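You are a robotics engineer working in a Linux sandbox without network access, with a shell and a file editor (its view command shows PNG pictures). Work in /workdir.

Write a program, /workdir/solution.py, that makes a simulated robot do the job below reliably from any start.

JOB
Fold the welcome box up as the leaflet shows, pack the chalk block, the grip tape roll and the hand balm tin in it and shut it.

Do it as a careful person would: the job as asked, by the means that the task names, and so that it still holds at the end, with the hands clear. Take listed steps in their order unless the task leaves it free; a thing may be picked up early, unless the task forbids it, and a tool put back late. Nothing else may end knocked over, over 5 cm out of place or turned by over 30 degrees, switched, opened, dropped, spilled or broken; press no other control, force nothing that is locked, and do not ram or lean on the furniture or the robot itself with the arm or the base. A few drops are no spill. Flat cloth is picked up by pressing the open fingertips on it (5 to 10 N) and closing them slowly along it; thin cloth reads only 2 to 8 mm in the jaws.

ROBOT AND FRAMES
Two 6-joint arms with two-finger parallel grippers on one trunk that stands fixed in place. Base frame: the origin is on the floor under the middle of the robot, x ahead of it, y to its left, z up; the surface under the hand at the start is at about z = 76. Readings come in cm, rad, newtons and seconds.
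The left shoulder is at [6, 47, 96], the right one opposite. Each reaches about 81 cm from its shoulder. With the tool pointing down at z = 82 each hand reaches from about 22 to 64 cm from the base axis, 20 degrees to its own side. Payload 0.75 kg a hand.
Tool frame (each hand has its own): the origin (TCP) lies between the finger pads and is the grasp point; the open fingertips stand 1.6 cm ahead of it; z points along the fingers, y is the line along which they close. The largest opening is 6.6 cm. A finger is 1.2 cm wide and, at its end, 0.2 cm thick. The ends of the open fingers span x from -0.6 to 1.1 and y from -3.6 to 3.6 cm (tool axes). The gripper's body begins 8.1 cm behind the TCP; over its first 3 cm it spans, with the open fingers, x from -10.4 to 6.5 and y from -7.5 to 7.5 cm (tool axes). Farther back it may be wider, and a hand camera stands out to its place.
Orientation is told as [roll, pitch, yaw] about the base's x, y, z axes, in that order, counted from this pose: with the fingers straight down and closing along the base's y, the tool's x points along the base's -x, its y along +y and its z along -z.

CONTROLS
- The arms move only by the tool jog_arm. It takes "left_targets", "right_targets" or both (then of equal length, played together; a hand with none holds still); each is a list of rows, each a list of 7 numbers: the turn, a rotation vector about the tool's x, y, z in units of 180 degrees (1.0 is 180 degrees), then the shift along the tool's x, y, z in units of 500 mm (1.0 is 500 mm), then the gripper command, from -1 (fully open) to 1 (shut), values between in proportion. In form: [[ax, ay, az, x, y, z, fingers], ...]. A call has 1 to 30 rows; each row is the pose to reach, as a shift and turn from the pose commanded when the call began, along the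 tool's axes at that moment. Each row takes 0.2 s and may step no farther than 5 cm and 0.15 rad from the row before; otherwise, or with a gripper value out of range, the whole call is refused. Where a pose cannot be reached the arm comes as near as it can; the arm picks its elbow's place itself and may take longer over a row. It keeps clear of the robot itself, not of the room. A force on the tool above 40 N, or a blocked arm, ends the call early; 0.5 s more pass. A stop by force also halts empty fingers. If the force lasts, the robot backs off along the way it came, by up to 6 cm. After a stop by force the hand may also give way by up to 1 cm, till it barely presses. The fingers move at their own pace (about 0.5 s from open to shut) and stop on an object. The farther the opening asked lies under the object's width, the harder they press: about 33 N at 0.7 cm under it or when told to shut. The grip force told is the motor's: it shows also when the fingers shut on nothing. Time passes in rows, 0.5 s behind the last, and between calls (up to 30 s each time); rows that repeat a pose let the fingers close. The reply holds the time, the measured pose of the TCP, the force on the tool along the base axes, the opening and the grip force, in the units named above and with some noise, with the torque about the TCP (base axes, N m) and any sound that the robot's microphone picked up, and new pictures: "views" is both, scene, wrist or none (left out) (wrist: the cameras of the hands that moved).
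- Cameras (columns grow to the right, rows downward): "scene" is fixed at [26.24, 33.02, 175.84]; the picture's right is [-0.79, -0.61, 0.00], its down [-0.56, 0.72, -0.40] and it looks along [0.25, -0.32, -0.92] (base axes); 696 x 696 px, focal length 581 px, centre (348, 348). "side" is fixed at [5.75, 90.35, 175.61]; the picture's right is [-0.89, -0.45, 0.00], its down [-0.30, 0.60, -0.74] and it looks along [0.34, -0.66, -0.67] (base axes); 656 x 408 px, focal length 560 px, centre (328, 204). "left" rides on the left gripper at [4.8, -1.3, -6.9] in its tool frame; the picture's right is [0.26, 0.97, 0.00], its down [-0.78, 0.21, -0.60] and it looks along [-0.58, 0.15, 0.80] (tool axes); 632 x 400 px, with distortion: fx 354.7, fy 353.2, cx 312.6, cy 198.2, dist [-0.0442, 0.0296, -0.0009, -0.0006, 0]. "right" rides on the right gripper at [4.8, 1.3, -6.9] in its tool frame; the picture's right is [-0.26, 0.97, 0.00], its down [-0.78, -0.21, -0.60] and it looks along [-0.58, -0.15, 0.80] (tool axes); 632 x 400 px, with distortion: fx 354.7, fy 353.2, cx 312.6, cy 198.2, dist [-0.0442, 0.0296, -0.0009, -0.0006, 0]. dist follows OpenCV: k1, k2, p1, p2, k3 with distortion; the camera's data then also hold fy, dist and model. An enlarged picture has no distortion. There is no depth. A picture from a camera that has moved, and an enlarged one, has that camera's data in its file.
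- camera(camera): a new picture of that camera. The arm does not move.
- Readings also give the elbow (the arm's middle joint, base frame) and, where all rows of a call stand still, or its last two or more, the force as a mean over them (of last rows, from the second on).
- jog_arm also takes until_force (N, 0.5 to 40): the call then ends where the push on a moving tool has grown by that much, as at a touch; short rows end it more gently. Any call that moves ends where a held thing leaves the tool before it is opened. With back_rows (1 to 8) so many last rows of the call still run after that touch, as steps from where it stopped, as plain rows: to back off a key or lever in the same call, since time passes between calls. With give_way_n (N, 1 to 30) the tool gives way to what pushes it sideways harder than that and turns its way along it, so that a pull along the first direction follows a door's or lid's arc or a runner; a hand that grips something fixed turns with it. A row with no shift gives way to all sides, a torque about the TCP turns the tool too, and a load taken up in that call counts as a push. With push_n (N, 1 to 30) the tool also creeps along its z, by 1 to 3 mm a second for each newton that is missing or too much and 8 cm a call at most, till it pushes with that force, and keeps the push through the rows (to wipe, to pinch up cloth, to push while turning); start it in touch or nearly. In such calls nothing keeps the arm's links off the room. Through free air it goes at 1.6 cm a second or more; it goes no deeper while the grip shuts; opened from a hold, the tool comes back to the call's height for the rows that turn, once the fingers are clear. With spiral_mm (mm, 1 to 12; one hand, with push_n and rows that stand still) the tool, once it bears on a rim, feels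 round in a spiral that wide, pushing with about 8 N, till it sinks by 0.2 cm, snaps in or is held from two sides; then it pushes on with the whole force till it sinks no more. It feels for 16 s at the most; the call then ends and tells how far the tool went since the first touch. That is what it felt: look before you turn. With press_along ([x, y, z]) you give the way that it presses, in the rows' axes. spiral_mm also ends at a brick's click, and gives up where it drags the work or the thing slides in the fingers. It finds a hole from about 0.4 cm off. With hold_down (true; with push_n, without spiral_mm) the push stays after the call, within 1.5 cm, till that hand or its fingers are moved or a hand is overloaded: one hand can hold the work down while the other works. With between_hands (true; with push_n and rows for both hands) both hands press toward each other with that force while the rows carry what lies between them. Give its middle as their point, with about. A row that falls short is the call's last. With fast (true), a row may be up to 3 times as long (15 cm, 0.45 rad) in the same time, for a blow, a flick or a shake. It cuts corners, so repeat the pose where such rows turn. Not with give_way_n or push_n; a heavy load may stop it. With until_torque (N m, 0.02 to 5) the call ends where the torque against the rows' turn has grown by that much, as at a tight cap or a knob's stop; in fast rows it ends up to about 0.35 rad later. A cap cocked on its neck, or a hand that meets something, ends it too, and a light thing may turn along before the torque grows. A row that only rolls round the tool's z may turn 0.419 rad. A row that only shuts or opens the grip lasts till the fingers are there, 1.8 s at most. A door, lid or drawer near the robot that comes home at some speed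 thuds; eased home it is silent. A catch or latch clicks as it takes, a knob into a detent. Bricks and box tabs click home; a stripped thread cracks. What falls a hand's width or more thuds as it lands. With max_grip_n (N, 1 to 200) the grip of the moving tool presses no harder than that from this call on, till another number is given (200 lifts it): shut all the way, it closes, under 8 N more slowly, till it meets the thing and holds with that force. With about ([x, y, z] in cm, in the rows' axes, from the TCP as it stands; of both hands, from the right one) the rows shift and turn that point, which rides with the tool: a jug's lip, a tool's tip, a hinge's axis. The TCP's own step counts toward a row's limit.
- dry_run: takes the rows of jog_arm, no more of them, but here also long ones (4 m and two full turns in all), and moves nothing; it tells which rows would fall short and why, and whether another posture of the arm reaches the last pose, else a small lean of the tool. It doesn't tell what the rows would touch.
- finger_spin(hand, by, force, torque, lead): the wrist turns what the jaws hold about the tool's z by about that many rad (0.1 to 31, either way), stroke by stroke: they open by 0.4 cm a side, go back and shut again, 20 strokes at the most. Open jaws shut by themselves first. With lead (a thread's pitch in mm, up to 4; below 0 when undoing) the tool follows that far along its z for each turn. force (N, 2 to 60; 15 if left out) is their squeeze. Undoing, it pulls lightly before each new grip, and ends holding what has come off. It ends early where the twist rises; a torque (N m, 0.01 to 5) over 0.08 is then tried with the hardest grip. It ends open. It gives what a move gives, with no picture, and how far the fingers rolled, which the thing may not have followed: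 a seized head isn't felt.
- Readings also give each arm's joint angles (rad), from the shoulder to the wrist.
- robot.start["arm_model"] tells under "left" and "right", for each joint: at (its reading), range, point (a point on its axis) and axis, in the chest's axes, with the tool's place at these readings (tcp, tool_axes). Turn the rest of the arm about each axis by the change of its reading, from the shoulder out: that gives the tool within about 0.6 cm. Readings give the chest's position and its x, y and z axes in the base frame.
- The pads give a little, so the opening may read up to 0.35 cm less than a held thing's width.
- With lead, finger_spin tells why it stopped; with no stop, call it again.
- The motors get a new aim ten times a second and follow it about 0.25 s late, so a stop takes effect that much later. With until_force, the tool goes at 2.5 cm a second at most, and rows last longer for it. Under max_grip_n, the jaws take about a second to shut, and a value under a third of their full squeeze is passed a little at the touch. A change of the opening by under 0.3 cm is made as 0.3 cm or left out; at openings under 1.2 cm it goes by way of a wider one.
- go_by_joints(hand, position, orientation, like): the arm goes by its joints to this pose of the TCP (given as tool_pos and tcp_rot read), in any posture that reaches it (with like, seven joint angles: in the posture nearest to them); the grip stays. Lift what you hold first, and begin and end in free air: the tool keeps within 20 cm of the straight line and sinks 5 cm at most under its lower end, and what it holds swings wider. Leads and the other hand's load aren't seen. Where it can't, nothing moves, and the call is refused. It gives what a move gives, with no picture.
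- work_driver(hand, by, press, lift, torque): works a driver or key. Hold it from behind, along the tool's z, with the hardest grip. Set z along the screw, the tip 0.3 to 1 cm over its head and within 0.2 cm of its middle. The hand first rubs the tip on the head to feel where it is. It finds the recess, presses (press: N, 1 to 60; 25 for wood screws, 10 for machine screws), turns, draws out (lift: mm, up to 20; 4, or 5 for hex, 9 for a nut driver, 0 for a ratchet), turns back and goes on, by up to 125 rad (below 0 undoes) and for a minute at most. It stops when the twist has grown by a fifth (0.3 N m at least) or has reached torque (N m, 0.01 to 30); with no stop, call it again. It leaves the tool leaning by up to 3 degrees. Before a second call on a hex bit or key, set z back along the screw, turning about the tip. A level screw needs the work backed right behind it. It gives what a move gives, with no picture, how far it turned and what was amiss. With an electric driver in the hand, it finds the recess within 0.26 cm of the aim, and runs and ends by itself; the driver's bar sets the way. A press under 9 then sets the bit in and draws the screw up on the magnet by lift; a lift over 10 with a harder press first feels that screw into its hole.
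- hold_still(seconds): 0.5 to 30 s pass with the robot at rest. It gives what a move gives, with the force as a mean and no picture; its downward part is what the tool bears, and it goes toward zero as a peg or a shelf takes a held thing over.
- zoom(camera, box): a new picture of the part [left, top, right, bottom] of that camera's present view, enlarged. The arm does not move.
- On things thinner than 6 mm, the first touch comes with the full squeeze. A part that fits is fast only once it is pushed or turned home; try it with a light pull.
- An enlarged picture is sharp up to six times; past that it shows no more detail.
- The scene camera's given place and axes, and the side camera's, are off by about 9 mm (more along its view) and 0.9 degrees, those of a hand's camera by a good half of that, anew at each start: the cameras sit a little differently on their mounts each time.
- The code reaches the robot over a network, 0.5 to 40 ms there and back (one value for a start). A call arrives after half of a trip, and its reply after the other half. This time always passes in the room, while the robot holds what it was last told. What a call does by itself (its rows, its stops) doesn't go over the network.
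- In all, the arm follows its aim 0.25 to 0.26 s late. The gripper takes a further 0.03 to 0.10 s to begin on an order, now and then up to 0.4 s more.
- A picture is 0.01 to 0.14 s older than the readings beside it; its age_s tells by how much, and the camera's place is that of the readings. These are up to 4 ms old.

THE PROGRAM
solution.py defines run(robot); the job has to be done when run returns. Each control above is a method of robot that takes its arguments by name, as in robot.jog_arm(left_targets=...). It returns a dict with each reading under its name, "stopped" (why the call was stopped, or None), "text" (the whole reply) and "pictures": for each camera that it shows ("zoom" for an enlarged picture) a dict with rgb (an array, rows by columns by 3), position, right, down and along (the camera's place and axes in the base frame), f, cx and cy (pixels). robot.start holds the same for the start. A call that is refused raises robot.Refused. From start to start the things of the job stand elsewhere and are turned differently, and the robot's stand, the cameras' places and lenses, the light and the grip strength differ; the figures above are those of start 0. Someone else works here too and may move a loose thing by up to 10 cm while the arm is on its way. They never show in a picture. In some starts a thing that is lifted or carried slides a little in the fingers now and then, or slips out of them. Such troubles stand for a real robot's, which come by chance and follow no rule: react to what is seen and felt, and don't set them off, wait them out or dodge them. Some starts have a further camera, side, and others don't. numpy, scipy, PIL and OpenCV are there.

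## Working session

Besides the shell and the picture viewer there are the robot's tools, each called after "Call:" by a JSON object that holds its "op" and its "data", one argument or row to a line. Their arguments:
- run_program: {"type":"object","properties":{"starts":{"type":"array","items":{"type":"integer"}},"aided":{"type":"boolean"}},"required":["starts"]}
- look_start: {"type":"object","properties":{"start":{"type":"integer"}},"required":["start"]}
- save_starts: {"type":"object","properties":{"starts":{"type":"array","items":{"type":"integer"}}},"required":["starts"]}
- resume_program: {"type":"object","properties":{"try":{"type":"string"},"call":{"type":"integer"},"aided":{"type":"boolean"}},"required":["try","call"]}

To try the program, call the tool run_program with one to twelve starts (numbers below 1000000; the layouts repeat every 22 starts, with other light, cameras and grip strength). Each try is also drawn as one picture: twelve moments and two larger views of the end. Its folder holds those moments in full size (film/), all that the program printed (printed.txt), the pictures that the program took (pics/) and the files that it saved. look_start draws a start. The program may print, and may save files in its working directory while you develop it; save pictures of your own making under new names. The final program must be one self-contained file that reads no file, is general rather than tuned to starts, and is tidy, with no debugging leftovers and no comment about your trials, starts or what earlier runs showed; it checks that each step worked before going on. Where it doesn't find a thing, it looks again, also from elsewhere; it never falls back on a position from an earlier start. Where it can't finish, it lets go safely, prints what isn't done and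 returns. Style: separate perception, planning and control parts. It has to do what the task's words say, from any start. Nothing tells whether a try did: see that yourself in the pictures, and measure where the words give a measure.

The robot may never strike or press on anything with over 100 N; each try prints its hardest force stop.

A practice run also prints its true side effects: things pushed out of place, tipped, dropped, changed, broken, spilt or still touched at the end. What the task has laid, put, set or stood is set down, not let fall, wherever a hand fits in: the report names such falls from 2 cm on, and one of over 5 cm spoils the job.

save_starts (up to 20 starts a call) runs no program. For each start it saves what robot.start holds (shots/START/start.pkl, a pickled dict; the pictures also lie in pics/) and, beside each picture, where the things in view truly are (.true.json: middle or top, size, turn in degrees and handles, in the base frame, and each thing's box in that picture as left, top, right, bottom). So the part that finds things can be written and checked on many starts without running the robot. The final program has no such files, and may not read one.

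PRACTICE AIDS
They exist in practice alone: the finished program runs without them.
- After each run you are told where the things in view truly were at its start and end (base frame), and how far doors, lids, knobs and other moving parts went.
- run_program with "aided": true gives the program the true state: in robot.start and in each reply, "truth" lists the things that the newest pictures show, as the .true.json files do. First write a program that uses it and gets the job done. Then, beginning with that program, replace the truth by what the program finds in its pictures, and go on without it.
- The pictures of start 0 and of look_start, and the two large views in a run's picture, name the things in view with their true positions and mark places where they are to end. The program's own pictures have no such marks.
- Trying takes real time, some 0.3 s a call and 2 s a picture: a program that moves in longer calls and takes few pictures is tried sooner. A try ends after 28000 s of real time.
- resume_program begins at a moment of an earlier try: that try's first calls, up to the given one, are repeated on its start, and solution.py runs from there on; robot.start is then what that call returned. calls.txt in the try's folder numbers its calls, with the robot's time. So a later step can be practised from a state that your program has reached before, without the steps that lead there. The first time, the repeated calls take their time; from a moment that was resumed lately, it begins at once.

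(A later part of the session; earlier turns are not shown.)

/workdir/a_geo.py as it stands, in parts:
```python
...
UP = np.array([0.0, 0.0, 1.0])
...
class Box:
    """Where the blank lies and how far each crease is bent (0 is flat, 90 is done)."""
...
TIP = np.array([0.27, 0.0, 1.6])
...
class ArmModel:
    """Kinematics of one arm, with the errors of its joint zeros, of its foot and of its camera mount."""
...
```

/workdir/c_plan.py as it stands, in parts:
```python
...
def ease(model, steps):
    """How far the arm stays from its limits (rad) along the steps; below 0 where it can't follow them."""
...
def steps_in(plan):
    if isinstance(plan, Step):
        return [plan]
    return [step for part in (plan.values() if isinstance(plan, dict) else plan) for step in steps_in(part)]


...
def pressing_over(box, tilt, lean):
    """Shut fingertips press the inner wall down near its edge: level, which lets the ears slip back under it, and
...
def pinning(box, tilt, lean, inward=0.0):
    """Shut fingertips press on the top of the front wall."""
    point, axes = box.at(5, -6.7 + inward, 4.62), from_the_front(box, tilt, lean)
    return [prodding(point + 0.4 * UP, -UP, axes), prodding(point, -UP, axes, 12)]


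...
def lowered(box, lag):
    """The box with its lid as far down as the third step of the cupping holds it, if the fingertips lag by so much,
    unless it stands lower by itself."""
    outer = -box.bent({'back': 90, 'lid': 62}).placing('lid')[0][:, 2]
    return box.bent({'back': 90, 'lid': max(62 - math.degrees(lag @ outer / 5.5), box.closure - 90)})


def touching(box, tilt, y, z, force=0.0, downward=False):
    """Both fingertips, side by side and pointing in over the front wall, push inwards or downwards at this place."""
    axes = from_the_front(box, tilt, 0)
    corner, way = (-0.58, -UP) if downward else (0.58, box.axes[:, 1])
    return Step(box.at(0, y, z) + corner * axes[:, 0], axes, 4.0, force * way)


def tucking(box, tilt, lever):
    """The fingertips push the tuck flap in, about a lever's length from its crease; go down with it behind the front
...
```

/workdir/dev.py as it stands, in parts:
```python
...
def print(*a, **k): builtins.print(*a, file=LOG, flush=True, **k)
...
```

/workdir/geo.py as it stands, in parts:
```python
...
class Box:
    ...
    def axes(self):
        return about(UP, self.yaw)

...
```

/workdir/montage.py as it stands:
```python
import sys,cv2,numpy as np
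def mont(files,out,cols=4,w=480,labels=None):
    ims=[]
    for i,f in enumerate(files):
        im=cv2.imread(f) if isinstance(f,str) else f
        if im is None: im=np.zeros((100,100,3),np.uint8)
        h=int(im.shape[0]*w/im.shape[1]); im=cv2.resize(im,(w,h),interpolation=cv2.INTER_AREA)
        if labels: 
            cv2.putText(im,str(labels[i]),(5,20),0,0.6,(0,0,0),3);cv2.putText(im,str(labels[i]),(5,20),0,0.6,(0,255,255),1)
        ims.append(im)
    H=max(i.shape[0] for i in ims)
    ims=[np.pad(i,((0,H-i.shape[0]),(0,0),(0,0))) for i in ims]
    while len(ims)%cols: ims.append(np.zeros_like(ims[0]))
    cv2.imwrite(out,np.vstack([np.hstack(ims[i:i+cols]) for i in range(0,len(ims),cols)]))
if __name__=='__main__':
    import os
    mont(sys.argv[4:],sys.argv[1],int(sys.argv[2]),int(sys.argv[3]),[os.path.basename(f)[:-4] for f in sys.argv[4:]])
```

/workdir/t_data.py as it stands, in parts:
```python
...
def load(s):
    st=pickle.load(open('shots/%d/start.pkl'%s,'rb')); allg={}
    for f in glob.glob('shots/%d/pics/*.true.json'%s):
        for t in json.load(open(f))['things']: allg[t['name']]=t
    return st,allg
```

```bash
cd /workdir && sed -n '/^class Good/,$p' b_see.py; grep -n "class Good" -A45 a_geo.py | head -80
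```

```text
class GoodsFinder:
    """Finds the goods in a picture by their colours, which it measures against the wood of the table, and by their edges."""

    RIMS = {CHALK: ((1, 0), (1, 1)), ROLL: ((1, 0), (1, 1), (0.55, 1)), TIN: ((0.96, 0), (1, 0.55), (0.97, 1), (0.84, 1))}

    def __init__(self, view, pose):
        self.view, self.pose = view, pose
        self.cells = view.project(pose, np.dstack([TableMap.PLACES, np.full(TableMap.SHAPE, TABLE + 3)]))
        smooth = cv2.GaussianBlur(view.rgb.astype('f4'), (0, 0), 0.8)
        logs, self.tones = np.log(smooth + 6), np.log(smooth + 25)
        tint = np.dstack([logs[..., 0] - logs[..., 1], logs[..., 1] - logs[..., 2], logs[..., 1]])
        table = sample(tint, self.cells)[np.linalg.norm(TableMap.PLACES - (42, 0), axis=2) < 28]
        wood = table[(table[:, 0] > 0.02) & (table[:, 0] < 0.3) & (table[:, 1] > 0.12) & (table[:, 2] > 4.4)]
        usual = np.percentile(wood, 30, axis=0) if len(wood) > 30 else (0.11, 0.23, 5.0)
        red, yellow, light = np.moveaxis(tint - usual, 2, 0)
        self.shown = 1 - view.hidden.astype('f4')
        crimson = ramp(red - 0.8 * yellow, 0.15, 0.3) * ramp(red, 0.08, 0.16) * self.shown
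        other = self.shown - crimson
        grey = ramp(yellow, -0.05, -0.12) * ramp(view.blue, BLUE + 0.02, BLUE - 0.06) * other
        black = ramp(light + np.clip(4 * yellow + 0.5, 0, 0.4), -0.5, -0.8) * ramp(view.blue, BLUE + 0.1, BLUE) * other
        self.marks = {CHALK: grey * (1 - black) / 0.6, ROLL: black / 0.8, TIN: crimson / 0.7}
        self.bodies = {CHALK: grey, ROLL: black, TIN: np.maximum(crimson, 0.6 * grey * (1 - black))}

    def spots(self, name, near, spread):
        """Where the good's colours stand out from what is round them, the likeliest first."""
        marks = sample(self.marks[name], self.cells)
        score = np.minimum(cv2.filter2D(marks, -1, ring(0, 2.1)), 1.1) - 2 * cv2.filter2D(marks, -1, ring(4.2, 5.7))
        score -= 0.3 * (np.linalg.norm(TableMap.PLACES - near[:2], axis=2) / spread) ** 4
        peaks = (score > 0.25) & (score == cv2.dilate(score, np.ones((11, 11), np.uint8)))
        return TableMap.PLACES[peaks][np.argsort(-score[peaks])[:3]]

    def silhouette(self, corners, grown=0.0):
        corners = corners + grown / 2.3 * (corners - corners.mean(0)) * (1, 1, 0)
        return cv2.convexHull(self.view.project(self.pose, corners).astype('f4'))[:, 0]

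    def under(self, hull, image):
        """The sum of an image's values under a silhouette."""
        low, high = np.clip([hull.min(0), hull.max(0) + 2], 0, image.shape[::-1]).astype(int)
        part = image[low[1]:high[1], low[0]:high[0]]
        return part[fill(np.zeros(part.shape, np.uint8), hull - low) > 0].sum() if part.size else 0.0

    def fitted(self, good, evidence):
        """How much evidence the good and its top cover once it is shifted and turned for the most, and that good."""
        def covered(corners):
            return sum(self.under(self.silhouette(part), evidence) for part in (corners, corners[len(corners) // 2:]))

        best = covered(good.corners)
        ways = [(x, y, 0) for x in (-1, 0, 1) for y in (-1, 0, 1) if x or y] + [(0, 0, 20), (0, 0, -20)] * (good.name == CHALK)
        for step in (0.5, 0.5, 0.5, 0.25, 0.25, 0.12, 0.12, 0.06):
            for x, y, yaw in step * np.array(ways):
                other = Good(good.name, *good.place + (x, y, 0), good.yaw + yaw)
                merit = covered(other.corners)
                if merit > best:
                    best, good = merit, other
        return best, good

    def rims(self, good):
        """Points on those of the good's level edges that the camera sees, and their normals in the picture."""
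        foot, top = good.corners.reshape(2, -1, 3)
        shares = (0.5,) if len(foot) > 4 else np.linspace(0.1, 0.9, 6)
        points, alongs = [], []
        for size, level in self.RIMS[good.name]:
            loop = good.place + size * (foot - good.place) + level * (top - foot)
            for a, b in zip(loop, np.roll(loop, -1, 0)):
                if level == 1 or ((a + b) / 2 - loop.mean(0)) @ (self.pose[0] - a) > 0:
                    points += [a + share * (b - a) for share in shares]
                    alongs += [np.subtract(*self.view.project(self.pose, np.array([a, b])))] * len(shares)
        return np.array(points), np.array([unit([y, -x]) for x, y in alongs])

    def sharpened(self, good):
        """How sharp the picture's edges are under the good's rims once it is shifted and turned for the most, and that good."""
        shifts = np.c_[(np.indices((51, 51)).reshape(2, -1).T - 25) * 0.08, np.zeros(51 * 51)]
        best = -np.inf, good
        for yaw in good.yaw + (np.arange(-15, 16, 2.5) if good.name == CHALK else np.zeros(1)):
            points, normals = self.rims(Good(good.name, *good.place, yaw))
            pixels = self.view.project(self.pose, points + shifts[:, None])
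            steps = np.linalg.norm(sample(self.tones, pixels + 1.3 * normals) - sample(self.tones, pixels - 1.3 * normals), axis=2)
            merits = (steps / (steps + 0.4) * sample(self.shown, pixels)).mean(1) - 0.02 * np.square(shifts).sum(1)
            if merits.max() > best[0]:
                best = merits.max(), Good(good.name, *good.place + shifts[merits.argmax()], yaw)
        return best

    def find(self, name, near, spread):
        """The good, sought within about the spread of a place and standing at its level, or None."""
        body = self.bodies[name]
        for spot in self.spots(name, near, spread):
            sight = np.append(spot, TABLE + 3) - self.pose[0]
            middle = self.pose[0] + sight * (near[2] + 1.8 - self.pose[0][2]) / sight[2]
            fits = [self.fitted(Good(name, *middle[:2], near[2], yaw), 2 * body - self.shown)
                    for yaw in ((0, 45, 90, 135) if name == CHALK else (0,))]
            sharpness, good = self.sharpened(max(fits, key=lambda fit: fit[0])[1])
            hull, wider = self.silhouette(good.corners), self.silhouette(good.corners, 1.2)
            size, rim = cv2.contourArea(hull), cv2.contourArea(wider) - cv2.contourArea(hull)
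            self.merit = sharpness; self.why = sharpness, self.under(hull, self.shown) / size, self.under(hull, body) / size, (self.under(wider, body) - self.under(hull, body)) / rim
            if (sharpness > 0.33 and self.under(hull, self.shown) > 0.75 * size and self.under(hull, body) > 0.35 * size
                    and self.under(wider, body) - self.under(hull, body) < 0.3 * rim):
                return good
        return None


class Tracker:
    """One estimate, with its covariance, of the cameras' and the arms' errors and of the box."""

    PARTS = {'left': slice(0, 18), 'right': slice(18, 36), 'scene': slice(36, 42)}
    POSE, ANGLES, SIZE = slice(42, 45), slice(45, 45 + len(FLAPS)), 45 + len(FLAPS)

    def __init__(self, models, box):
        self.models = models
        joints, mount = [0.03, 0.02, 0.02, 0.06, 0.04, 0.04], [0.45] * 3 + [0.007] * 3
        spread = (joints + [0.01, 0.01, 0.3, 0.005, 0.005, 1e-4] + mount + joints + [0.5, 0.5, 0.3, 0.005, 0.005, 0.01]
                  + mount + [0.9] * 3 + [0.015] * 3 + [2.0, 2.0, 4.0] + [0.05] * len(FLAPS))
        self.state, self.cover = self.holding(np.zeros(self.SIZE), box), np.diag(np.square(spread))
        self.support, self.strayed, self.loose, self.locked = {}, 0.0, [], ()

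    @property
    def box(self):
        return self.box_of(self.state)

    def box_of(self, state):
        return Box(*state[self.POSE], dict(zip(FLAPS, state[self.ANGLES])))

    def holding(self, state, box):
        return np.r_[state[:self.POSE.start], box.origin[:2], box.yaw, [box.angles[name] for name in FLAPS]]

    def doubt(self, name):
        i = self.ANGLES.start + FLAPS.index(name)
        return math.sqrt(self.cover[i, i])

    def expect(self, box, shift=0.0, loose=(), stirred=0.0):
        """The box should now be like this, give or take a shift and a little at each crease. Each loose entry
        names creases that bend together, and the least and the most that they may stand at."""
        self.state, self.strayed = self.holding(self.state, box), math.hypot(self.strayed, shift)
        self.loose += [entry for entry in loose if entry not in self.loose]
        unknown = [name for names, _, _ in loose for name in names]
        more = [10 if name in unknown else 0 if name in self.locked else stirred if box.angles[name] > 3 else stirred / 5
                for name in FLAPS]
        self.cover += np.diag(np.square([0.0] * self.POSE.start + [shift, shift, 3 * shift] + more))

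    def lock(self, angles):
        """These creases are held fast from now on."""
        self.state, self.locked = self.holding(self.state, self.box.bent(angles)), tuple(angles)
        self.loose = [entry for entry in self.loose if entry[0][0] not in angles]
        for name in angles:
            i = self.ANGLES.start + FLAPS.index(name)
            self.cover[i], self.cover[:, i], self.cover[i, i] = 0, 0, 0.5 ** 2

    def view_of(self, camera, picture, reply=None):
        """A picture, ready for use, with the joints at which a hand's camera took it."""
        view = View(picture)
        view.camera, view.joints = camera, None
        if camera in self.models:
            view.joints = self.models[camera].picture_joints(picture, reply)
            view.hide_fingers(self.pose_of(view), self.models[camera].tool(view.joints), reply[camera + '_grip_width'])
        return view

    def pose_of(self, view, state=None):
        """Where the camera truly stood; a longer state ends with a wobble of this one picture."""
        state = self.state if state is None else state
        error = state[self.PARTS[view.camera]]
        if view.joints is None:
            place, axes = view.given[0] + error[:3], turn(error[3:]) @ view.given[1]
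        else:
            place, axes = self.models[view.camera].camera(view.joints, error)
        wobble = state[self.SIZE:] if len(state) > self.SIZE else np.zeros(6)
        return place + wobble[:3], turn(wobble[3:]) @ axes

    def slopes(self, view, state, names, points, normals):
        """How far each point moves along its normal in the picture for a change of each part of the state."""
        box, pose = self.box_of(state), self.pose_of(view, state)
        local = (points - pose[0]) @ pose[1]
        depth = np.maximum(local[:, 2:], 0.1)
        pull = np.c_[normals, -(normals * local[:, :2]).sum(1, keepdims=True) / depth] * view.focal[0] / depth
        pull = pull @ pose[1].T
        by_camera = -np.c_[pull, np.cross(points - pose[0], pull)]
        slopes = np.zeros((len(points), self.SIZE + 6))
        slopes[:, self.SIZE:] = by_camera
        for i in range(self.PARTS[view.camera].start, self.PARTS[view.camera].stop):
            place, axes = self.pose_of(view, state + 1e-4 * (np.arange(len(state)) == i))
            small = axes @ pose[1].T
            slopes[:, i] = by_camera @ np.r_[place - pose[0], small[2, 1], small[0, 2], small[1, 0]] / 1e-4
        slopes[:, self.POSE] = np.c_[pull[:, :2], np.radians(np.cross(points - box.origin, pull)[:, 2])]
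        for i, flap in enumerate(FLAPS, self.ANGLES.start):
            carried = np.isin(names, carried_by([flap]))
            pivot, axis, _ = box.crease(flap)
            slopes[carried, i] = np.radians(np.cross(points[carried] - pivot, pull[carried]) @ axis)
        return slopes

    def fit(self, view, guess, names, radii):
        """Draws the estimate, from a guess, onto these panels' borders, seeking them within ever fewer pixels."""
        prior, state = np.r_[guess[:self.SIZE], np.zeros(6)], np.r_[guess, np.zeros(6)][:self.SIZE + 6]
        prior[:self.POSE.start] = self.state[:self.POSE.start]
        cover = np.diag(np.r_[np.zeros(self.SIZE), [0.03 ** 2] * 3, [0.0015 ** 2] * 3])
        cover[:self.SIZE, :self.SIZE] = self.cover
        known = np.linalg.inv(cover)
        for i, widest in enumerate(radii):
            pose, box = self.pose_of(view, state), self.box_of(state)
            if i % 2 == 0:
                outline = Outline(view, pose, box, names)
            if not len(outline.names):
                return state, self.cover, {}
            points, pixels, normals = outline.drawn(view, pose, box)
            slopes = self.slopes(view, state, outline.names, points, normals)
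            radius = np.minimum(3 + 3 * np.sqrt(((slopes @ cover) * slopes).sum(1)), widest)
            offsets, found = blue_ends(view, pixels, normals, radius)
            scale, change = np.maximum(radius / 5, 0.7), np.zeros(len(state))
            for _ in range(5):
                weights = found / (4 * (scale ** 2 + (offsets - slopes @ change) ** 2))
                system = known + slopes.T @ (slopes * weights[:, None])
                change = np.linalg.solve(system, slopes.T @ (weights * offsets) - known @ (state - prior))
            state = state + change
        shown = (sample(view.hidden, np.stack([pixels - 4 * normals, pixels + 4 * normals], 1), 1) == 0).all(1)
        met = shown & found & (np.abs(offsets - slopes @ change) < 1.5)
        self.drawing = pixels, shown, met
        return state, np.linalg.inv(system)[:self.SIZE, :self.SIZE], {
            name: np.array([met[outline.names == name].sum(), shown[outline.names == name].sum()]) for name in PANELS}

    def observe(self, view):
        """Takes a picture in if the estimate can be made to explain it, and tells whether. Loose creases that it
        doesn't show stay loose."""
        guess, radii = self.state, (45, 32, 22, 14, 9, 6, 4, 3)
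        if self.strayed > 0.7:
            turns = np.arange(-1, 1.01, 0.1) * 9 * self.strayed
            guess = self.holding(guess, TableMap(view, self.pose_of(view)).find(self.box, turns, self.strayed))
        if self.loose:
            moving = carried_by([name for names, _, _ in self.loose for name in names])
            guess, radii = self.fit(view, guess, [name for name in PANELS if name not in moving], radii)[0], radii[4:]
            ranges = [np.arange(least, most + 1, 2.5 * len(self.loose) / len(names)) for names, least, most in self.loose]
            choices = [{name: angle for (names, _, _), angle in zip(self.loose, angles) for name in names}
                       for angles in itertools.product(*ranges)]
            box = self.box_of(guess)
            guess[:self.SIZE] = self.holding(guess, box.bent(likeliest_bend(view, self.pose_of(view, guess), box, choices)))
        state, cover, self.support = self.fit(view, guess, list(PANELS), radii)
        if not self.borne_out(PANELS, 30) or not all(self.borne_out(carried_by(names), 0) for names, _, _ in self.loose):
            return False
        self.loose = [entry for entry in self.loose if not self.borne_out(carried_by(entry[0]), 6)]
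        self.state, self.cover, self.strayed = state[:self.SIZE], cover, 0.0
        self.expect(self.box, loose=self.loose)
        for hand, model in self.models.items():
            model.error = self.state[self.PARTS[hand]].copy()
        return True

    def borne_out(self, names, least):
        """Whether the last picture showed these panels' borders where the estimate has them."""
        met, shown = sum((self.support.get(name, 0) for name in names), np.zeros(2))
        return met >= max(least, 0.55 * shown)
188:class Good:
189-    """A thing to be packed: where the middle of its underside is, and how it is turned."""
190-
191-    SHAPES = {CHALK: (mirrored([(2.5, -2.0), (2.5, 2.0)]), 2.8), ROLL: (circle(2.25), 2.5), TIN: (circle(2.35), 2.4)}
192-
193-    def __init__(self, name, x, y, z, yaw=0.0):
194-        self.name, self.place, self.yaw = name, np.array([x, y, z], float), yaw
195-
196-    @property
197-    def corners(self):
198-        outline, height = self.SHAPES[self.name]
199-        return np.array([(x, y, z) for z in (0, height) for x, y in outline]) @ about(UP, self.yaw).T + self.place
200-
201-
202-# ----------------------------------------------------------------------------------------------
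203-# Model of an arm. A pose is that of the point between the fingertips, where they truly are.
204-# ----------------------------------------------------------------------------------------------
205-
206-DOWN = np.diag([-1.0, 1.0, -1.0])
207-TIP = np.array([0.27, 0.0, 1.6])
208-OPEN = 6.6
209-
210-
211-def spin_y(a):
212-    c, s = math.cos(a), math.sin(a)
213-    return np.array([[c, 0, s], [0, 1, 0], [-s, 0, c]])
214-
215-
216-def spin_z(a):
217-    c, s = math.cos(a), math.sin(a)
218-    return np.array([[c, -s, 0], [s, c, 0], [0, 0, 1]])
219-
220-
221-def picture_pose(picture):
222-    left, _, right = np.linalg.svd(np.column_stack([picture['right'], picture['down'], picture['along']]))
223-    return np.array(picture['position'], float), left @ right
224-
225-
226-class ArmModel:
227-    """Kinematics of one arm, with the errors of its joint zeros, of its foot and of its camera mount."""
228-
229-    UPPER, KINK, FORE, HAND = math.hypot(30, 6), math.atan2(6, 30), 30.0, 20.0
230-    STIFFNESS = np.array([77.0, 130.0, 300.0, 50.0, 60.0, 40.0])  # N m / rad
231-    WORK = np.array([42.0, 10.0, TABLE])
232-
233-    def __init__(self, hand, start):
```

```bash
cd /workdir && grep -H -A6 "held thing left" runs/0[67]*_start*/log.txt | grep -v " lag " | cut -c1-170 | head -40; echo; grep -h "note taken" runs/07[145]_start*/log.txt | wc -l; python3 montage.py v/m.png 3 630 runs/075_start57/g624c.jpg runs/075_start57/g627c.jpg runs/075_start57/g639c.jpg runs/075_start50/g596h.jpg runs/075_start50/g599h.jpg runs/075_start50/g616h.jpg
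```

```text
runs/066_start0/log.txt:  >> 660 stopped in row 5 (left hand): the held thing left the tool; the commanded pose is now the measured one
runs/066_start0/log.txt-665 sight scene grip  [33.4  -1.62 76.  ] 0 box [ -3.51 -18.51] | true [32.7, -1.7, 77.2] 149.0 
runs/066_start0/log.txt-668 sight left grip  [32.25 -0.66 76.  ] 0 box [ -4.9  -17.94] | true [32.7, -1.7, 77.2] 149.0 
--
runs/066_start0/log.txt:  >> 673 stopped in row 6 (left hand): the held thing left the tool; the commanded pose is now the measured one
runs/066_start0/log.txt-675 note laid [42.1, 14.6, 76.1] -17.0 0 rs=89 inner=94 front=89 top=85 rbe=85 back=45 ls=89 lbe=85 rw=98 lid=20 lw=94
--
runs/069_start11/log.txt:  >> 58 stopped in row 1 (left hand): the held thing left the tool; the commanded pose is now the measured one
runs/069_start11/log.txt-64 t155 see left ok [249 305] [47.  30.2  5. ] ls=84 | true [47.5, 29.9] 5.0  ls=84 lbe=-5 lfe=-5
--
runs/069_start11/log.txt:  >> 80 stopped in row 17 (left hand): the held thing left the tool; the commanded pose is now the measured one
runs/069_start11/log.txt-81 note bent to 87 [45.2, 30.0, 76.1] 3.0 0 rs=78 ls=84 lfe=-5 lbe=-5
runs/069_start11/log.txt-87 t207 see left ok [104 120] [44.1 30.5  3.4] ls=84 rs=44 | true [44.6, 30.1] 3.0  rs=45 ls=84 lfe=-5 lbe=-5
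--
runs/069_start11/log.txt:  >> 104 stopped in row 11 (left hand): the held thing left the tool; the commanded pose is now the measured one
runs/069_start11/log.txt-105 note bent to 145 [42.7, 32.2, 76.1] 20.0 0 lfe=137 ls=80 lbe=-5 rs=83
runs/069_start11/log.txt-111 t263 see left ok [187 211] [41.3 33.8 16.4] ls=79 lfe=75 rs=82 | true [41.8, 33.4] 16.0  lfe=74 ls=79 lbe=-5 rs=83
--
runs/069_start11/log.txt:  >> 286 stopped in row 3 (left hand): the held thing left the tool; the commanded pose is now the measured one
runs/069_start11/log.txt:  >> 287 stopped in row 4 (left hand): the held thing left the tool; the commanded pose is now the measured one
runs/069_start11/log.txt-290 note down [40.5, 21.5, 76.2] 4.0 0 inner=46 rfe=90 front=88 top=98 rs=90 lfe=90 ls=90 rbe=73 lbe=70
--
runs/069_start14/log.txt:  >> 55 stopped in row 13 (left hand): the held thing left the tool; the commanded pose is now the measured one
runs/069_start14/log.txt-56 note bent to 146 [43.5, 29.2, 76.1] 1.0 0 ls=137 lfe=-6 lbe=-7
runs/069_start14/log.txt-62 t151 see left ok [300 313] [47.5 30.1  5.1] ls=75 | true [47.7, 29.7] 5.0  ls=75
--
runs/069_start14/log.txt:  >> 96 stopped in row 18 (left hand): the held thing left the tool; the commanded pose is now the measured one
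runs/069_start14/log.txt-97 note bent to 86 [39.3, 29.7, 76.1] -1.0 0 rs=85 ls=83
runs/069_start14/log.txt-103 t255 see left ok [107 110] [38.  30.2 -1.1] ls=84 rs=46 | true [38.3, 29.9] -1.0  rs=47 ls=83
--
runs/069_start14/log.txt:  >> 108 stopped in row 15 (left hand): the held thing left the tool; the commanded pose is now the measured one
runs/069_start14/log.txt-109 note bent to 146 [38.3, 29.9, 76.1] -1.0 0 rs=139 rfe=-9 rbe=-10 ls=83
runs/069_start14/log.txt-115 t280 see left ok [88 91] [33.4 30.8 -6.7] ls=84 rs=73 | true [33.7, 30.4] -7.0  rs=74 ls=83
--
runs/069_start14/log.txt:  >> 210 stopped in row 1 (left hand): the held thing left the tool; the commanded pose is now the measured one
runs/069_start14/log.txt-216 t511 see left ok [163 163] [41.7 33.5  2.4] top=30 ls=77 lfe=69 lbe=70? rs=66 rfe=71 rbe=79 | true [42.0, 33.1] 2.0  lfe=69 ls=77 top=32 rfe=
--
runs/069_start14/log.txt:  >> 328 stopped in row 2 (left hand): the held thing left the tool; the commanded pose is now the measured one
runs/069_start14/log.txt-331 note down [40.4, 21.3, 76.1] 5.0 0 inner=49 front=88 rfe=90 top=98 rs=90 lfe=90 ls=90 rbe=78 lbe=69
--

156
```

View /workdir/v/m.png

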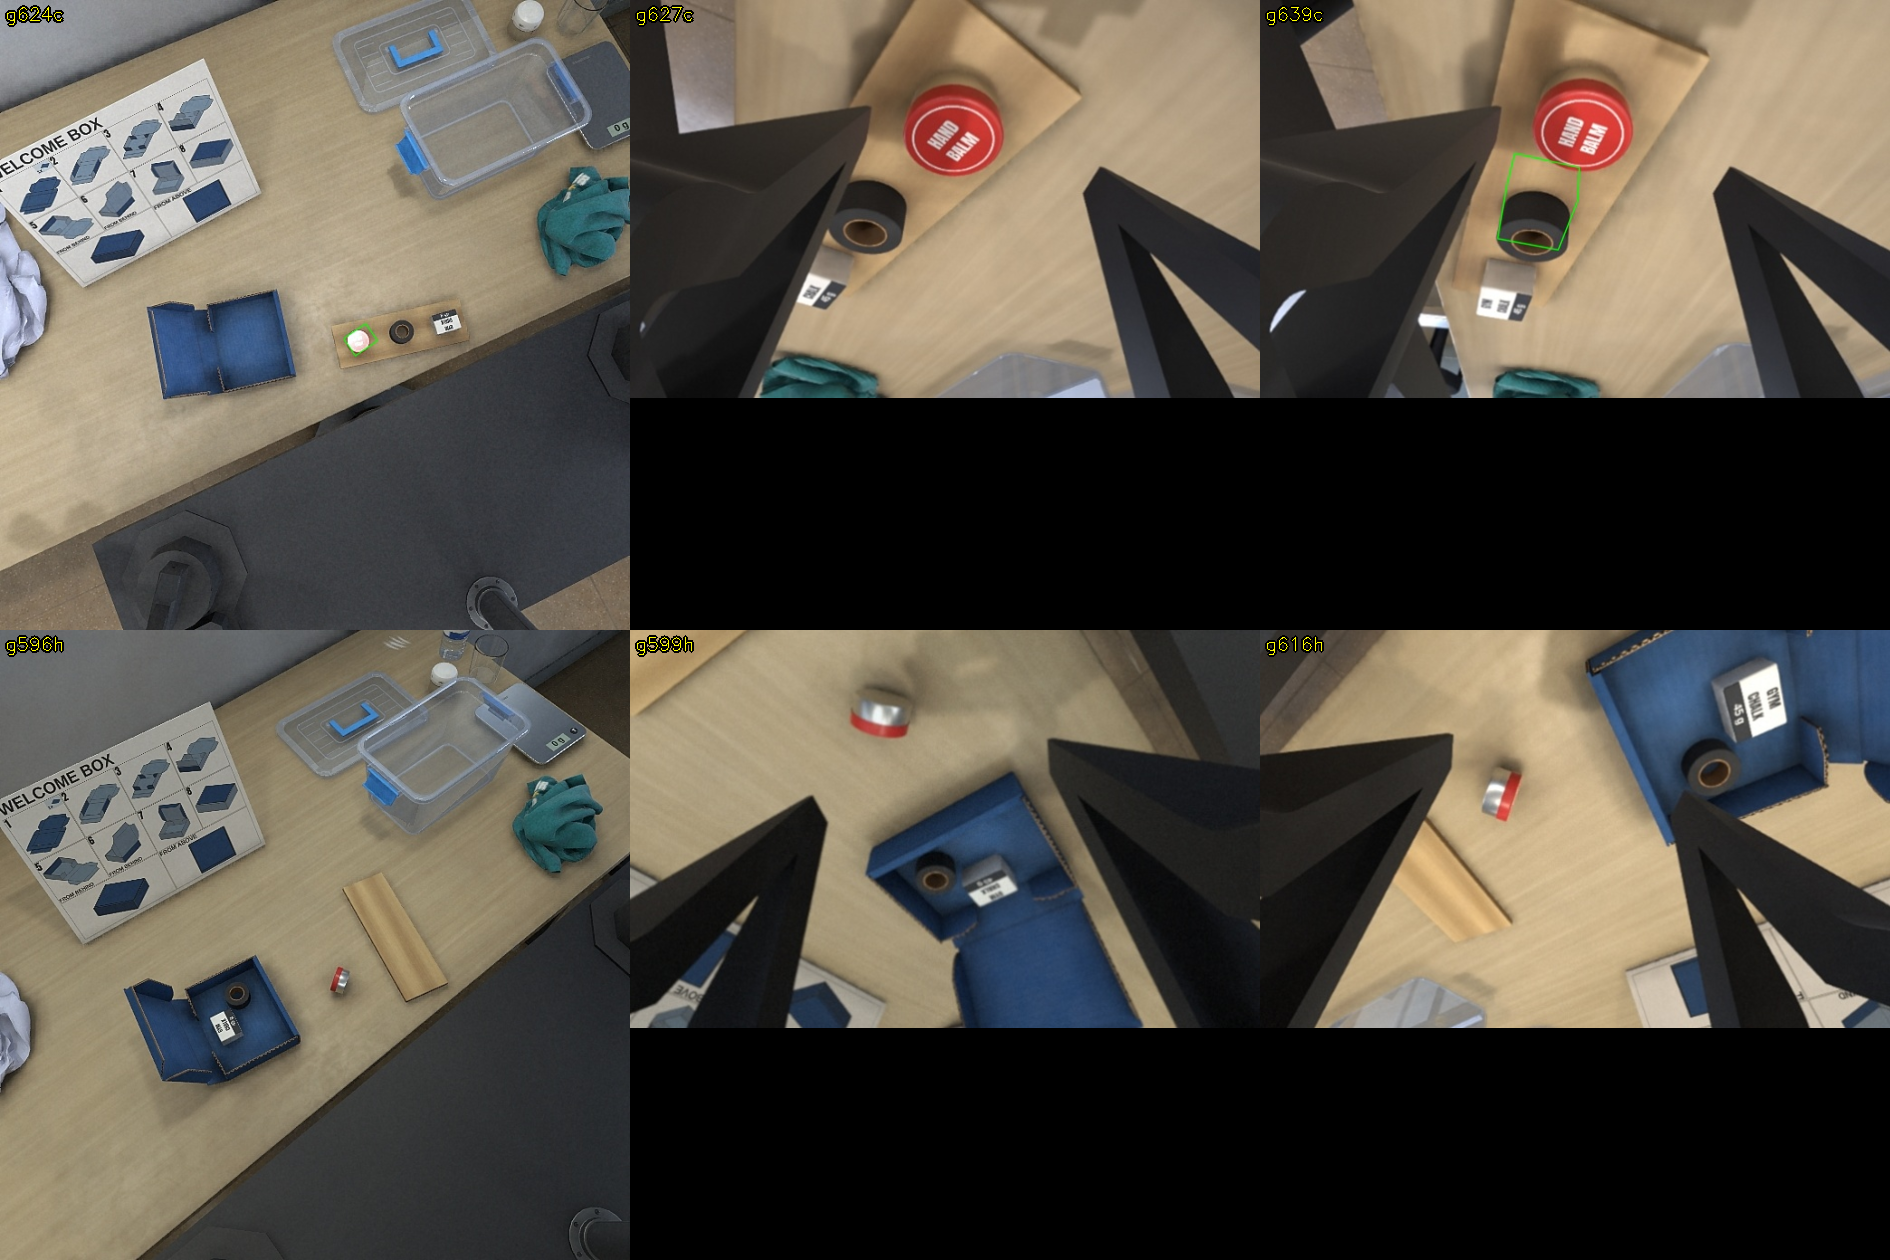

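View /workdir/runs/075_start53/film.png

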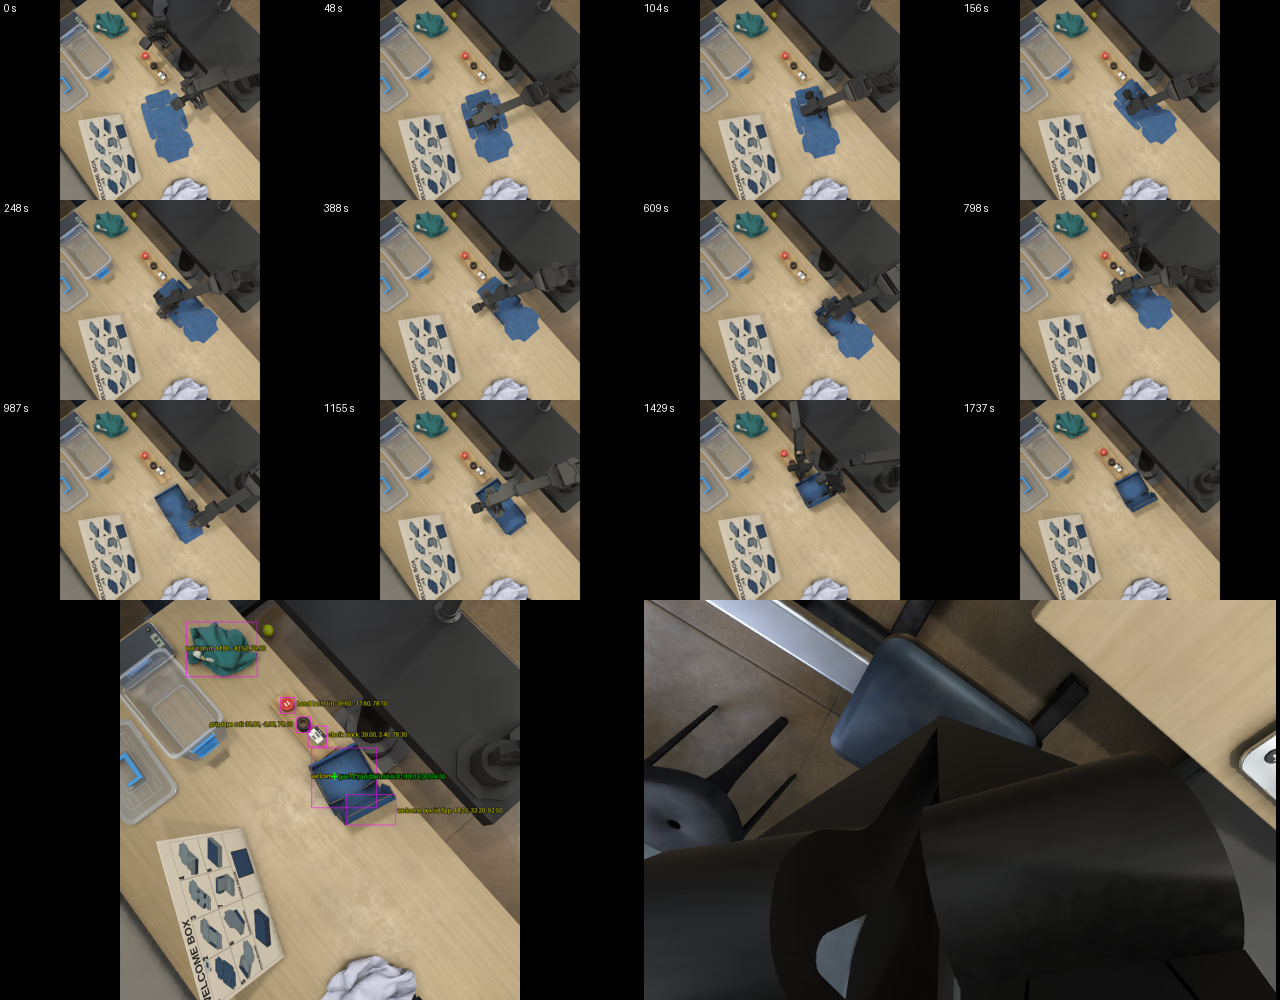

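```bash
cd /workdir && ls runs/075_start53/film; cat t_reach.py | head -30; cat > t_clear.py <<'E'
import pickle,sys
src=''.join(open(f).read() for f in('a_geo.py','b_see.py','c_plan.py')); exec(src)
np.set_printoptions(precision=2,suppress=True,linewidth=200)
import glob
st=pickle.load(open(sorted(glob.glob('shots/*/start.pkl'))[0],'rb'))
m=ArmModel('right',st)
def low(s):
    P=np.array([(x,y,z) for x in(-10.4,6.5) for y in(-7.5,7.5) for z in(-8.1,-11.1)])-TIP
    W=P@s.axes.T+s.tip; i=W[:,2].argmin(); return W[i]
box=Box(41.3,20.9,-10.6)
for t in range(25,55,5):
    print(t,[(l,round(ease(m,pinning(box,t,l)),2),low(pinning(box,t,l)[1]).round(1).tolist()) for l in(0,10,20,30)])
box=Box(40,22,5)
for t in range(10,50,5):
    print('press',t,[(l,round(ease(m,pressing_over(box,t,l)),2),low(pressing_over(box,t,l)[-1]).round(1).tolist()) for l in(25,32)])
box=Box(41.3,20.9,-10.6)
for t in (40,45,50,55): print('touch',t,round(ease(m,steps_in(tucking(lowered(box,0*UP),t,2))),2),low(touching(box,t,-8.5,3.2)))
E
python3 t_clear.py; grep -h "side effects\|Stopped" runs/071_start9/*.txt | head -3; sed -n '/STAGE raise_back/,$p' runs/071_start9/log.txt | grep "r lag\|sight scene" | head -8
```

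```text
00_0s.png
01_48s.png
02_104s.png
03_156s.png
04_248s.png
05_388s.png
06_609s.png
07_798s.png
08_987s.png
09_1155s.png
10_1429s.png
11_1737s.png
import pickle,glob,json
exec(''.join(open(f).read() for f in ('a_geo.py','b_see.py','c_plan.py')))
np.set_printoptions(precision=2, suppress=True, linewidth=200)
M=ArmModel('left',pickle.load(open('shots/0/start.pkl','rb')))
S={0:(43,12,-54),1:(51,19,-27),2:(50,23,0),3:(45,36,-129),4:(50,19,-17),5:(42,18,-91),6:(41,14,-57),7:(42,17,-89),8:(44,22,-78),9:(57,30,-22),10:(47,18,-27),11:(45,15,33),12:(49,25,-34),13:(50,17,-2),14:(43,10,15),15:(48,21,-19),16:(43,14,-8),17:(44,16,-34),18:(44,18,-51),19:(41,21,33),20:(51,20,30),21:(43,25,-89)}
def table(box,name):
    return ' '.join('%3d:%.2f/%.2f'%(lean,max(ease(M,steps_in(pinch(Jaws(box,name,f,lean),SHAPES[name],0))) for f in (1,-1)),max(ease(M,steps_in(sweep(Jaws(box,name,f,lean),SHAPES[name],26,146))) for f in (1,-1))) for lean in (0,-12,12,-24,24))
if __name__=='__main__':
    for p in ((42,26,-3),(40,25,3),(43,28,-3),(42,22,-12),(42,24,-20),(42,30,10)): print('rw',p,table(Box(*p),'right wing'))
    for p in ((45,26,-8),(43,24,-3)): print('lw',p,table(Box(*p),'left wing'))
    for p in ((44,25,-5),(48,24,-11)): print('flap',p,table(Box(*p),'flap'))
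    for p in ((41,30,0),(45,30,0),(48,30,0)): print('rs',p,table(Box(*p),'right side'))
    for p in ((41,30,0),(37,30,0),(48,30,0)): print('ls',p,table(Box(*p),'left side'))
    for n,p in S.items():
        b=Box(*p); print(n,'r%.0f'%norm((b.origin-M.shoulder)[:2]),*[name[0]+' '+table(b,name)[:42] for name in ('left side','right side')])
25 [(0, -1.0, [50.6, 2.4, 87.0]), (10, -1.0, [34.4, 6.1, 85.7]), (20, -1.0, [33.2, 7.0, 84.2]), (30, -1.0, [32.4, 8.0, 82.5])]
30 [(0, -1.0, [50.5, 1.9, 86.2]), (10, -1.0, [34.3, 5.7, 85.0]), (20, np.float64(0.03), [33.2, 6.8, 83.5]), (30, np.float64(0.04), [32.4, 7.9, 81.9])]
35 [(0, -1.0, [50.4, 1.5, 85.3]), (10, np.float64(0.09), [34.3, 5.4, 84.2]), (20, np.float64(0.13), [33.2, 6.6, 82.8]), (30, np.float64(0.13), [32.4, 7.8, 81.3])]
40 [(0, np.float64(0.07), [50.3, 1.2, 84.4]), (10, np.float64(0.16), [34.2, 5.2, 83.3]), (20, np.float64(0.19), [33.1, 6.5, 82.1]), (30, np.float64(0.18), [32.4, 7.9, 80.6])]
45 [(0, np.float64(0.14), [50.3, 0.9, 83.5]), (10, np.float64(0.21), [34.2, 5.0, 82.5]), (20, np.float64(0.23), [33.1, 6.4, 81.3]), (30, np.float64(0.21), [32.4, 7.9, 80.0])]
50 [(0, np.float64(0.17), [50.3, 0.8, 82.5]), (10, np.float64(0.21), [34.2, 4.9, 81.6]), (20, np.float64(0.09), [33.1, 6.4, 80.5]), (30, np.float64(0.21), [32.4, 8.0, 79.3])]
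press 10 [(25, -1.0, [25.1, 10.3, 84.6]), (32, -1.0, [24.4, 10.5, 83.3])]
press 15 [(25, -1.0, [25.1, 9.9, 84.0]), (32, -1.0, [24.5, 10.3, 82.7])]
press 20 [(25, -1.0, [25.1, 9.7, 83.4]), (32, np.float64(-0.09), [24.5, 10.1, 82.2])]
press 25 [(25, np.float64(-0.01), [25.1, 9.4, 82.8]), (32, np.float64(0.02), [24.5, 9.9, 81.5])]
press 30 [(25, np.float64(0.1), [25.2, 9.2, 82.1]), (32, np.float64(0.11), [24.5, 9.9, 80.9])]
press 35 [(25, np.float64(0.17), [25.2, 9.1, 81.4]), (32, np.float64(0.17), [24.5, 9.9, 80.3])]
press 40 [(25, np.float64(0.21), [25.2, 9.1, 80.7]), (32, np.float64(0.2), [24.5, 9.9, 79.7])]
press 45 [(25, np.float64(0.16), [25.2, 9.1, 80.0]), (32, np.float64(0.19), [24.5, 10.0, 79.0])]
touch 40 0.05 [45.   -0.09 82.25]
touch 45 0.13 [44.96 -0.31 81.24]
touch 50 0.17 [44.94 -0.44 80.22]
touch 55 0.19 [44.93 -0.48 79.19]
   513 r lag [-0.19  0.    0.08] F [-8.3, -14.5, 6.6] w 0.0 gf 25.8
   514 r lag [0.16 0.01 0.35] F [-7.9, -12.5, 27.8] w 0.0 gf 25.6
   526 r lag [0.01 0.27 0.29] F [7.3, 13.2, -6.7] w 0.0 gf 25.3
533 sight scene chalk [39.14  8.19 76.9 ] 92 box [ -0.51 -12.47] | true [39.4, 7.6, 78.3] -85.0 
533 sight scene grip  [39.42 -0.67 76.9 ] 0 box [  1.26 -21.16] | true [39.6, -1.4, 78.1] -88.0 
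533 sight scene hand  [39.54 -9.66 76.9 ] 0 box [  2.89 -30.01] | true [39.9, -10.4, 78.1] -88.0 
573 sight scene hand  [40.27 -9.78 76.45] 0 box [  3.65 -29.99] | true [40.3, -10.4, 78.1] -86.0 
   606 r lag [-0.08  0.15  0.28] F [-7.8, -11.8, 6.1] w 3.99 gf 0.1
```

```bash
cd /workdir && python3 - <<'E'
import cv2,numpy as np,glob
F=sorted(glob.glob('runs/075_start53/film/*.png'))
ims=[cv2.imread(f) for f in F]; print(ims[0].shape)
h=ims[0].shape[0]
def crop(im): 
    s=h/200; return cv2.resize(im[int(35*s):int(145*s),int(65*s):int(175*s)],(630,630),interpolation=cv2.INTER_CUBIC)
cv2.imwrite('v/m.png',np.vstack([np.hstack([crop(ims[i]) for i in r]) for r in((0,6,7),(8,10,11))]))
E
sed -n '/STAGE raise_back/,$p' runs/075_start53/log.txt | grep " r lag\|>>" | head -40 | cut -c1-150
```

```text
(400, 640, 3)
   492 r lag [-0.04 -0.1  -0.01] F [-14.1, -16.4, 4.5] w 0.0 gf 22.0
   493 r lag [0.18 0.15 0.16] F [5.0, 6.0, 22.2] w 0.0 gf 22.8
   506 r lag [0.02 0.06 0.32] F [11.5, 12.8, -5.0] w 0.0 gf 21.9
   516 r lag [-0.11 -0.25 -0.05] F [-11.8, -17.0, 4.2] w 0.0 gf 22.6
   517 r lag [ 0.07 -0.34  0.01] F [-4.8, -7.3, 26.8] w 0.0 gf 21.3
   529 r lag [0.05 0.03 0.14] F [10.4, 16.0, -3.2] w 0.0 gf 22.3
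   539 r lag [ 0.01 -0.1   0.13] F [-13.3, -19.4, 2.7] w 0.0 gf 21.3
   540 r lag [ 0.16 -0.37  0.02] F [-3.4, -5.3, 25.3] w 0.0 gf 21.7
   552 r lag [ 0.08 -0.04  0.19] F [10.1, 14.4, -5.5] w 0.0 gf 22.3
   575 r lag [ 0.09 -0.01  0.08] F [-11.4, -18.5, 2.9] w 0.0 gf 22.6
   576 r lag [ 0.22 -0.15  0.18] F [11.4, 20.6, 23.9] w 0.0 gf 22.0
   588 r lag [0.08 0.05 0.31] F [10.3, 15.4, -4.5] w 0.0 gf 21.8
   598 r lag [-0.   -0.05 -0.13] F [-11.8, -19.2, 2.9] w 0.0 gf 22.1
   599 r lag [-0.    0.02  0.19] F [-1.7, 0.1, 24.1] w 0.0 gf 21.8
   611 r lag [0.22 0.05 0.28] F [8.5, 14.9, -4.9] w 0.0 gf 21.8
   621 r lag [-0.13 -0.16  0.07] F [-12.5, -16.2, 2.8] w 0.0 gf 21.8
   622 r lag [-0.11 -0.18  0.04] F [-9.6, -11.6, 26.2] w 0.0 gf 21.3
   634 r lag [0.1  0.1  0.27] F [12.3, 13.9, -3.3] w 0.0 gf 21.2
   649 r lag [ 0.1   0.04 -0.03] F [-14.2, -17.0, 3.5] w 0.0 gf 20.1
   650 r lag [-0.13  0.26  0.13] F [-8.6, -9.7, 24.2] w 0.0 gf 20.6
  >> 654 stopped in row 9 (right hand): the force on the tool passed its limit at 40 N (the readings are from after the stop); the commanded pose is n
   657 r lag [0.6  0.96 6.21] F [11.4, 14.2, -2.1] w 0.0 gf 0.0
   669 r lag [ 0.09 -0.16  0.05] F [-8.8, -15.2, 5.2] w 0.0 gf 21.9
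   670 r lag [ 0.3  -0.34  0.02] F [-1.8, -4.9, 24.8] w 0.0 gf 21.9
   682 r lag [ 0.17 -0.01  0.25] F [8.1, 13.1, -5.9] w 0.0 gf 22.1
   692 r lag [-0.1  -0.11 -0.03] F [-13.8, -15.7, 3.4] w 0.0 gf 21.3
   693 r lag [-0.05  0.01  0.13] F [-4.4, -5.7, 25.6] w 0.0 gf 21.7
   705 r lag [-0.06 -0.02  0.21] F [11.6, 13.2, -3.8] w 0.0 gf 21.4
```

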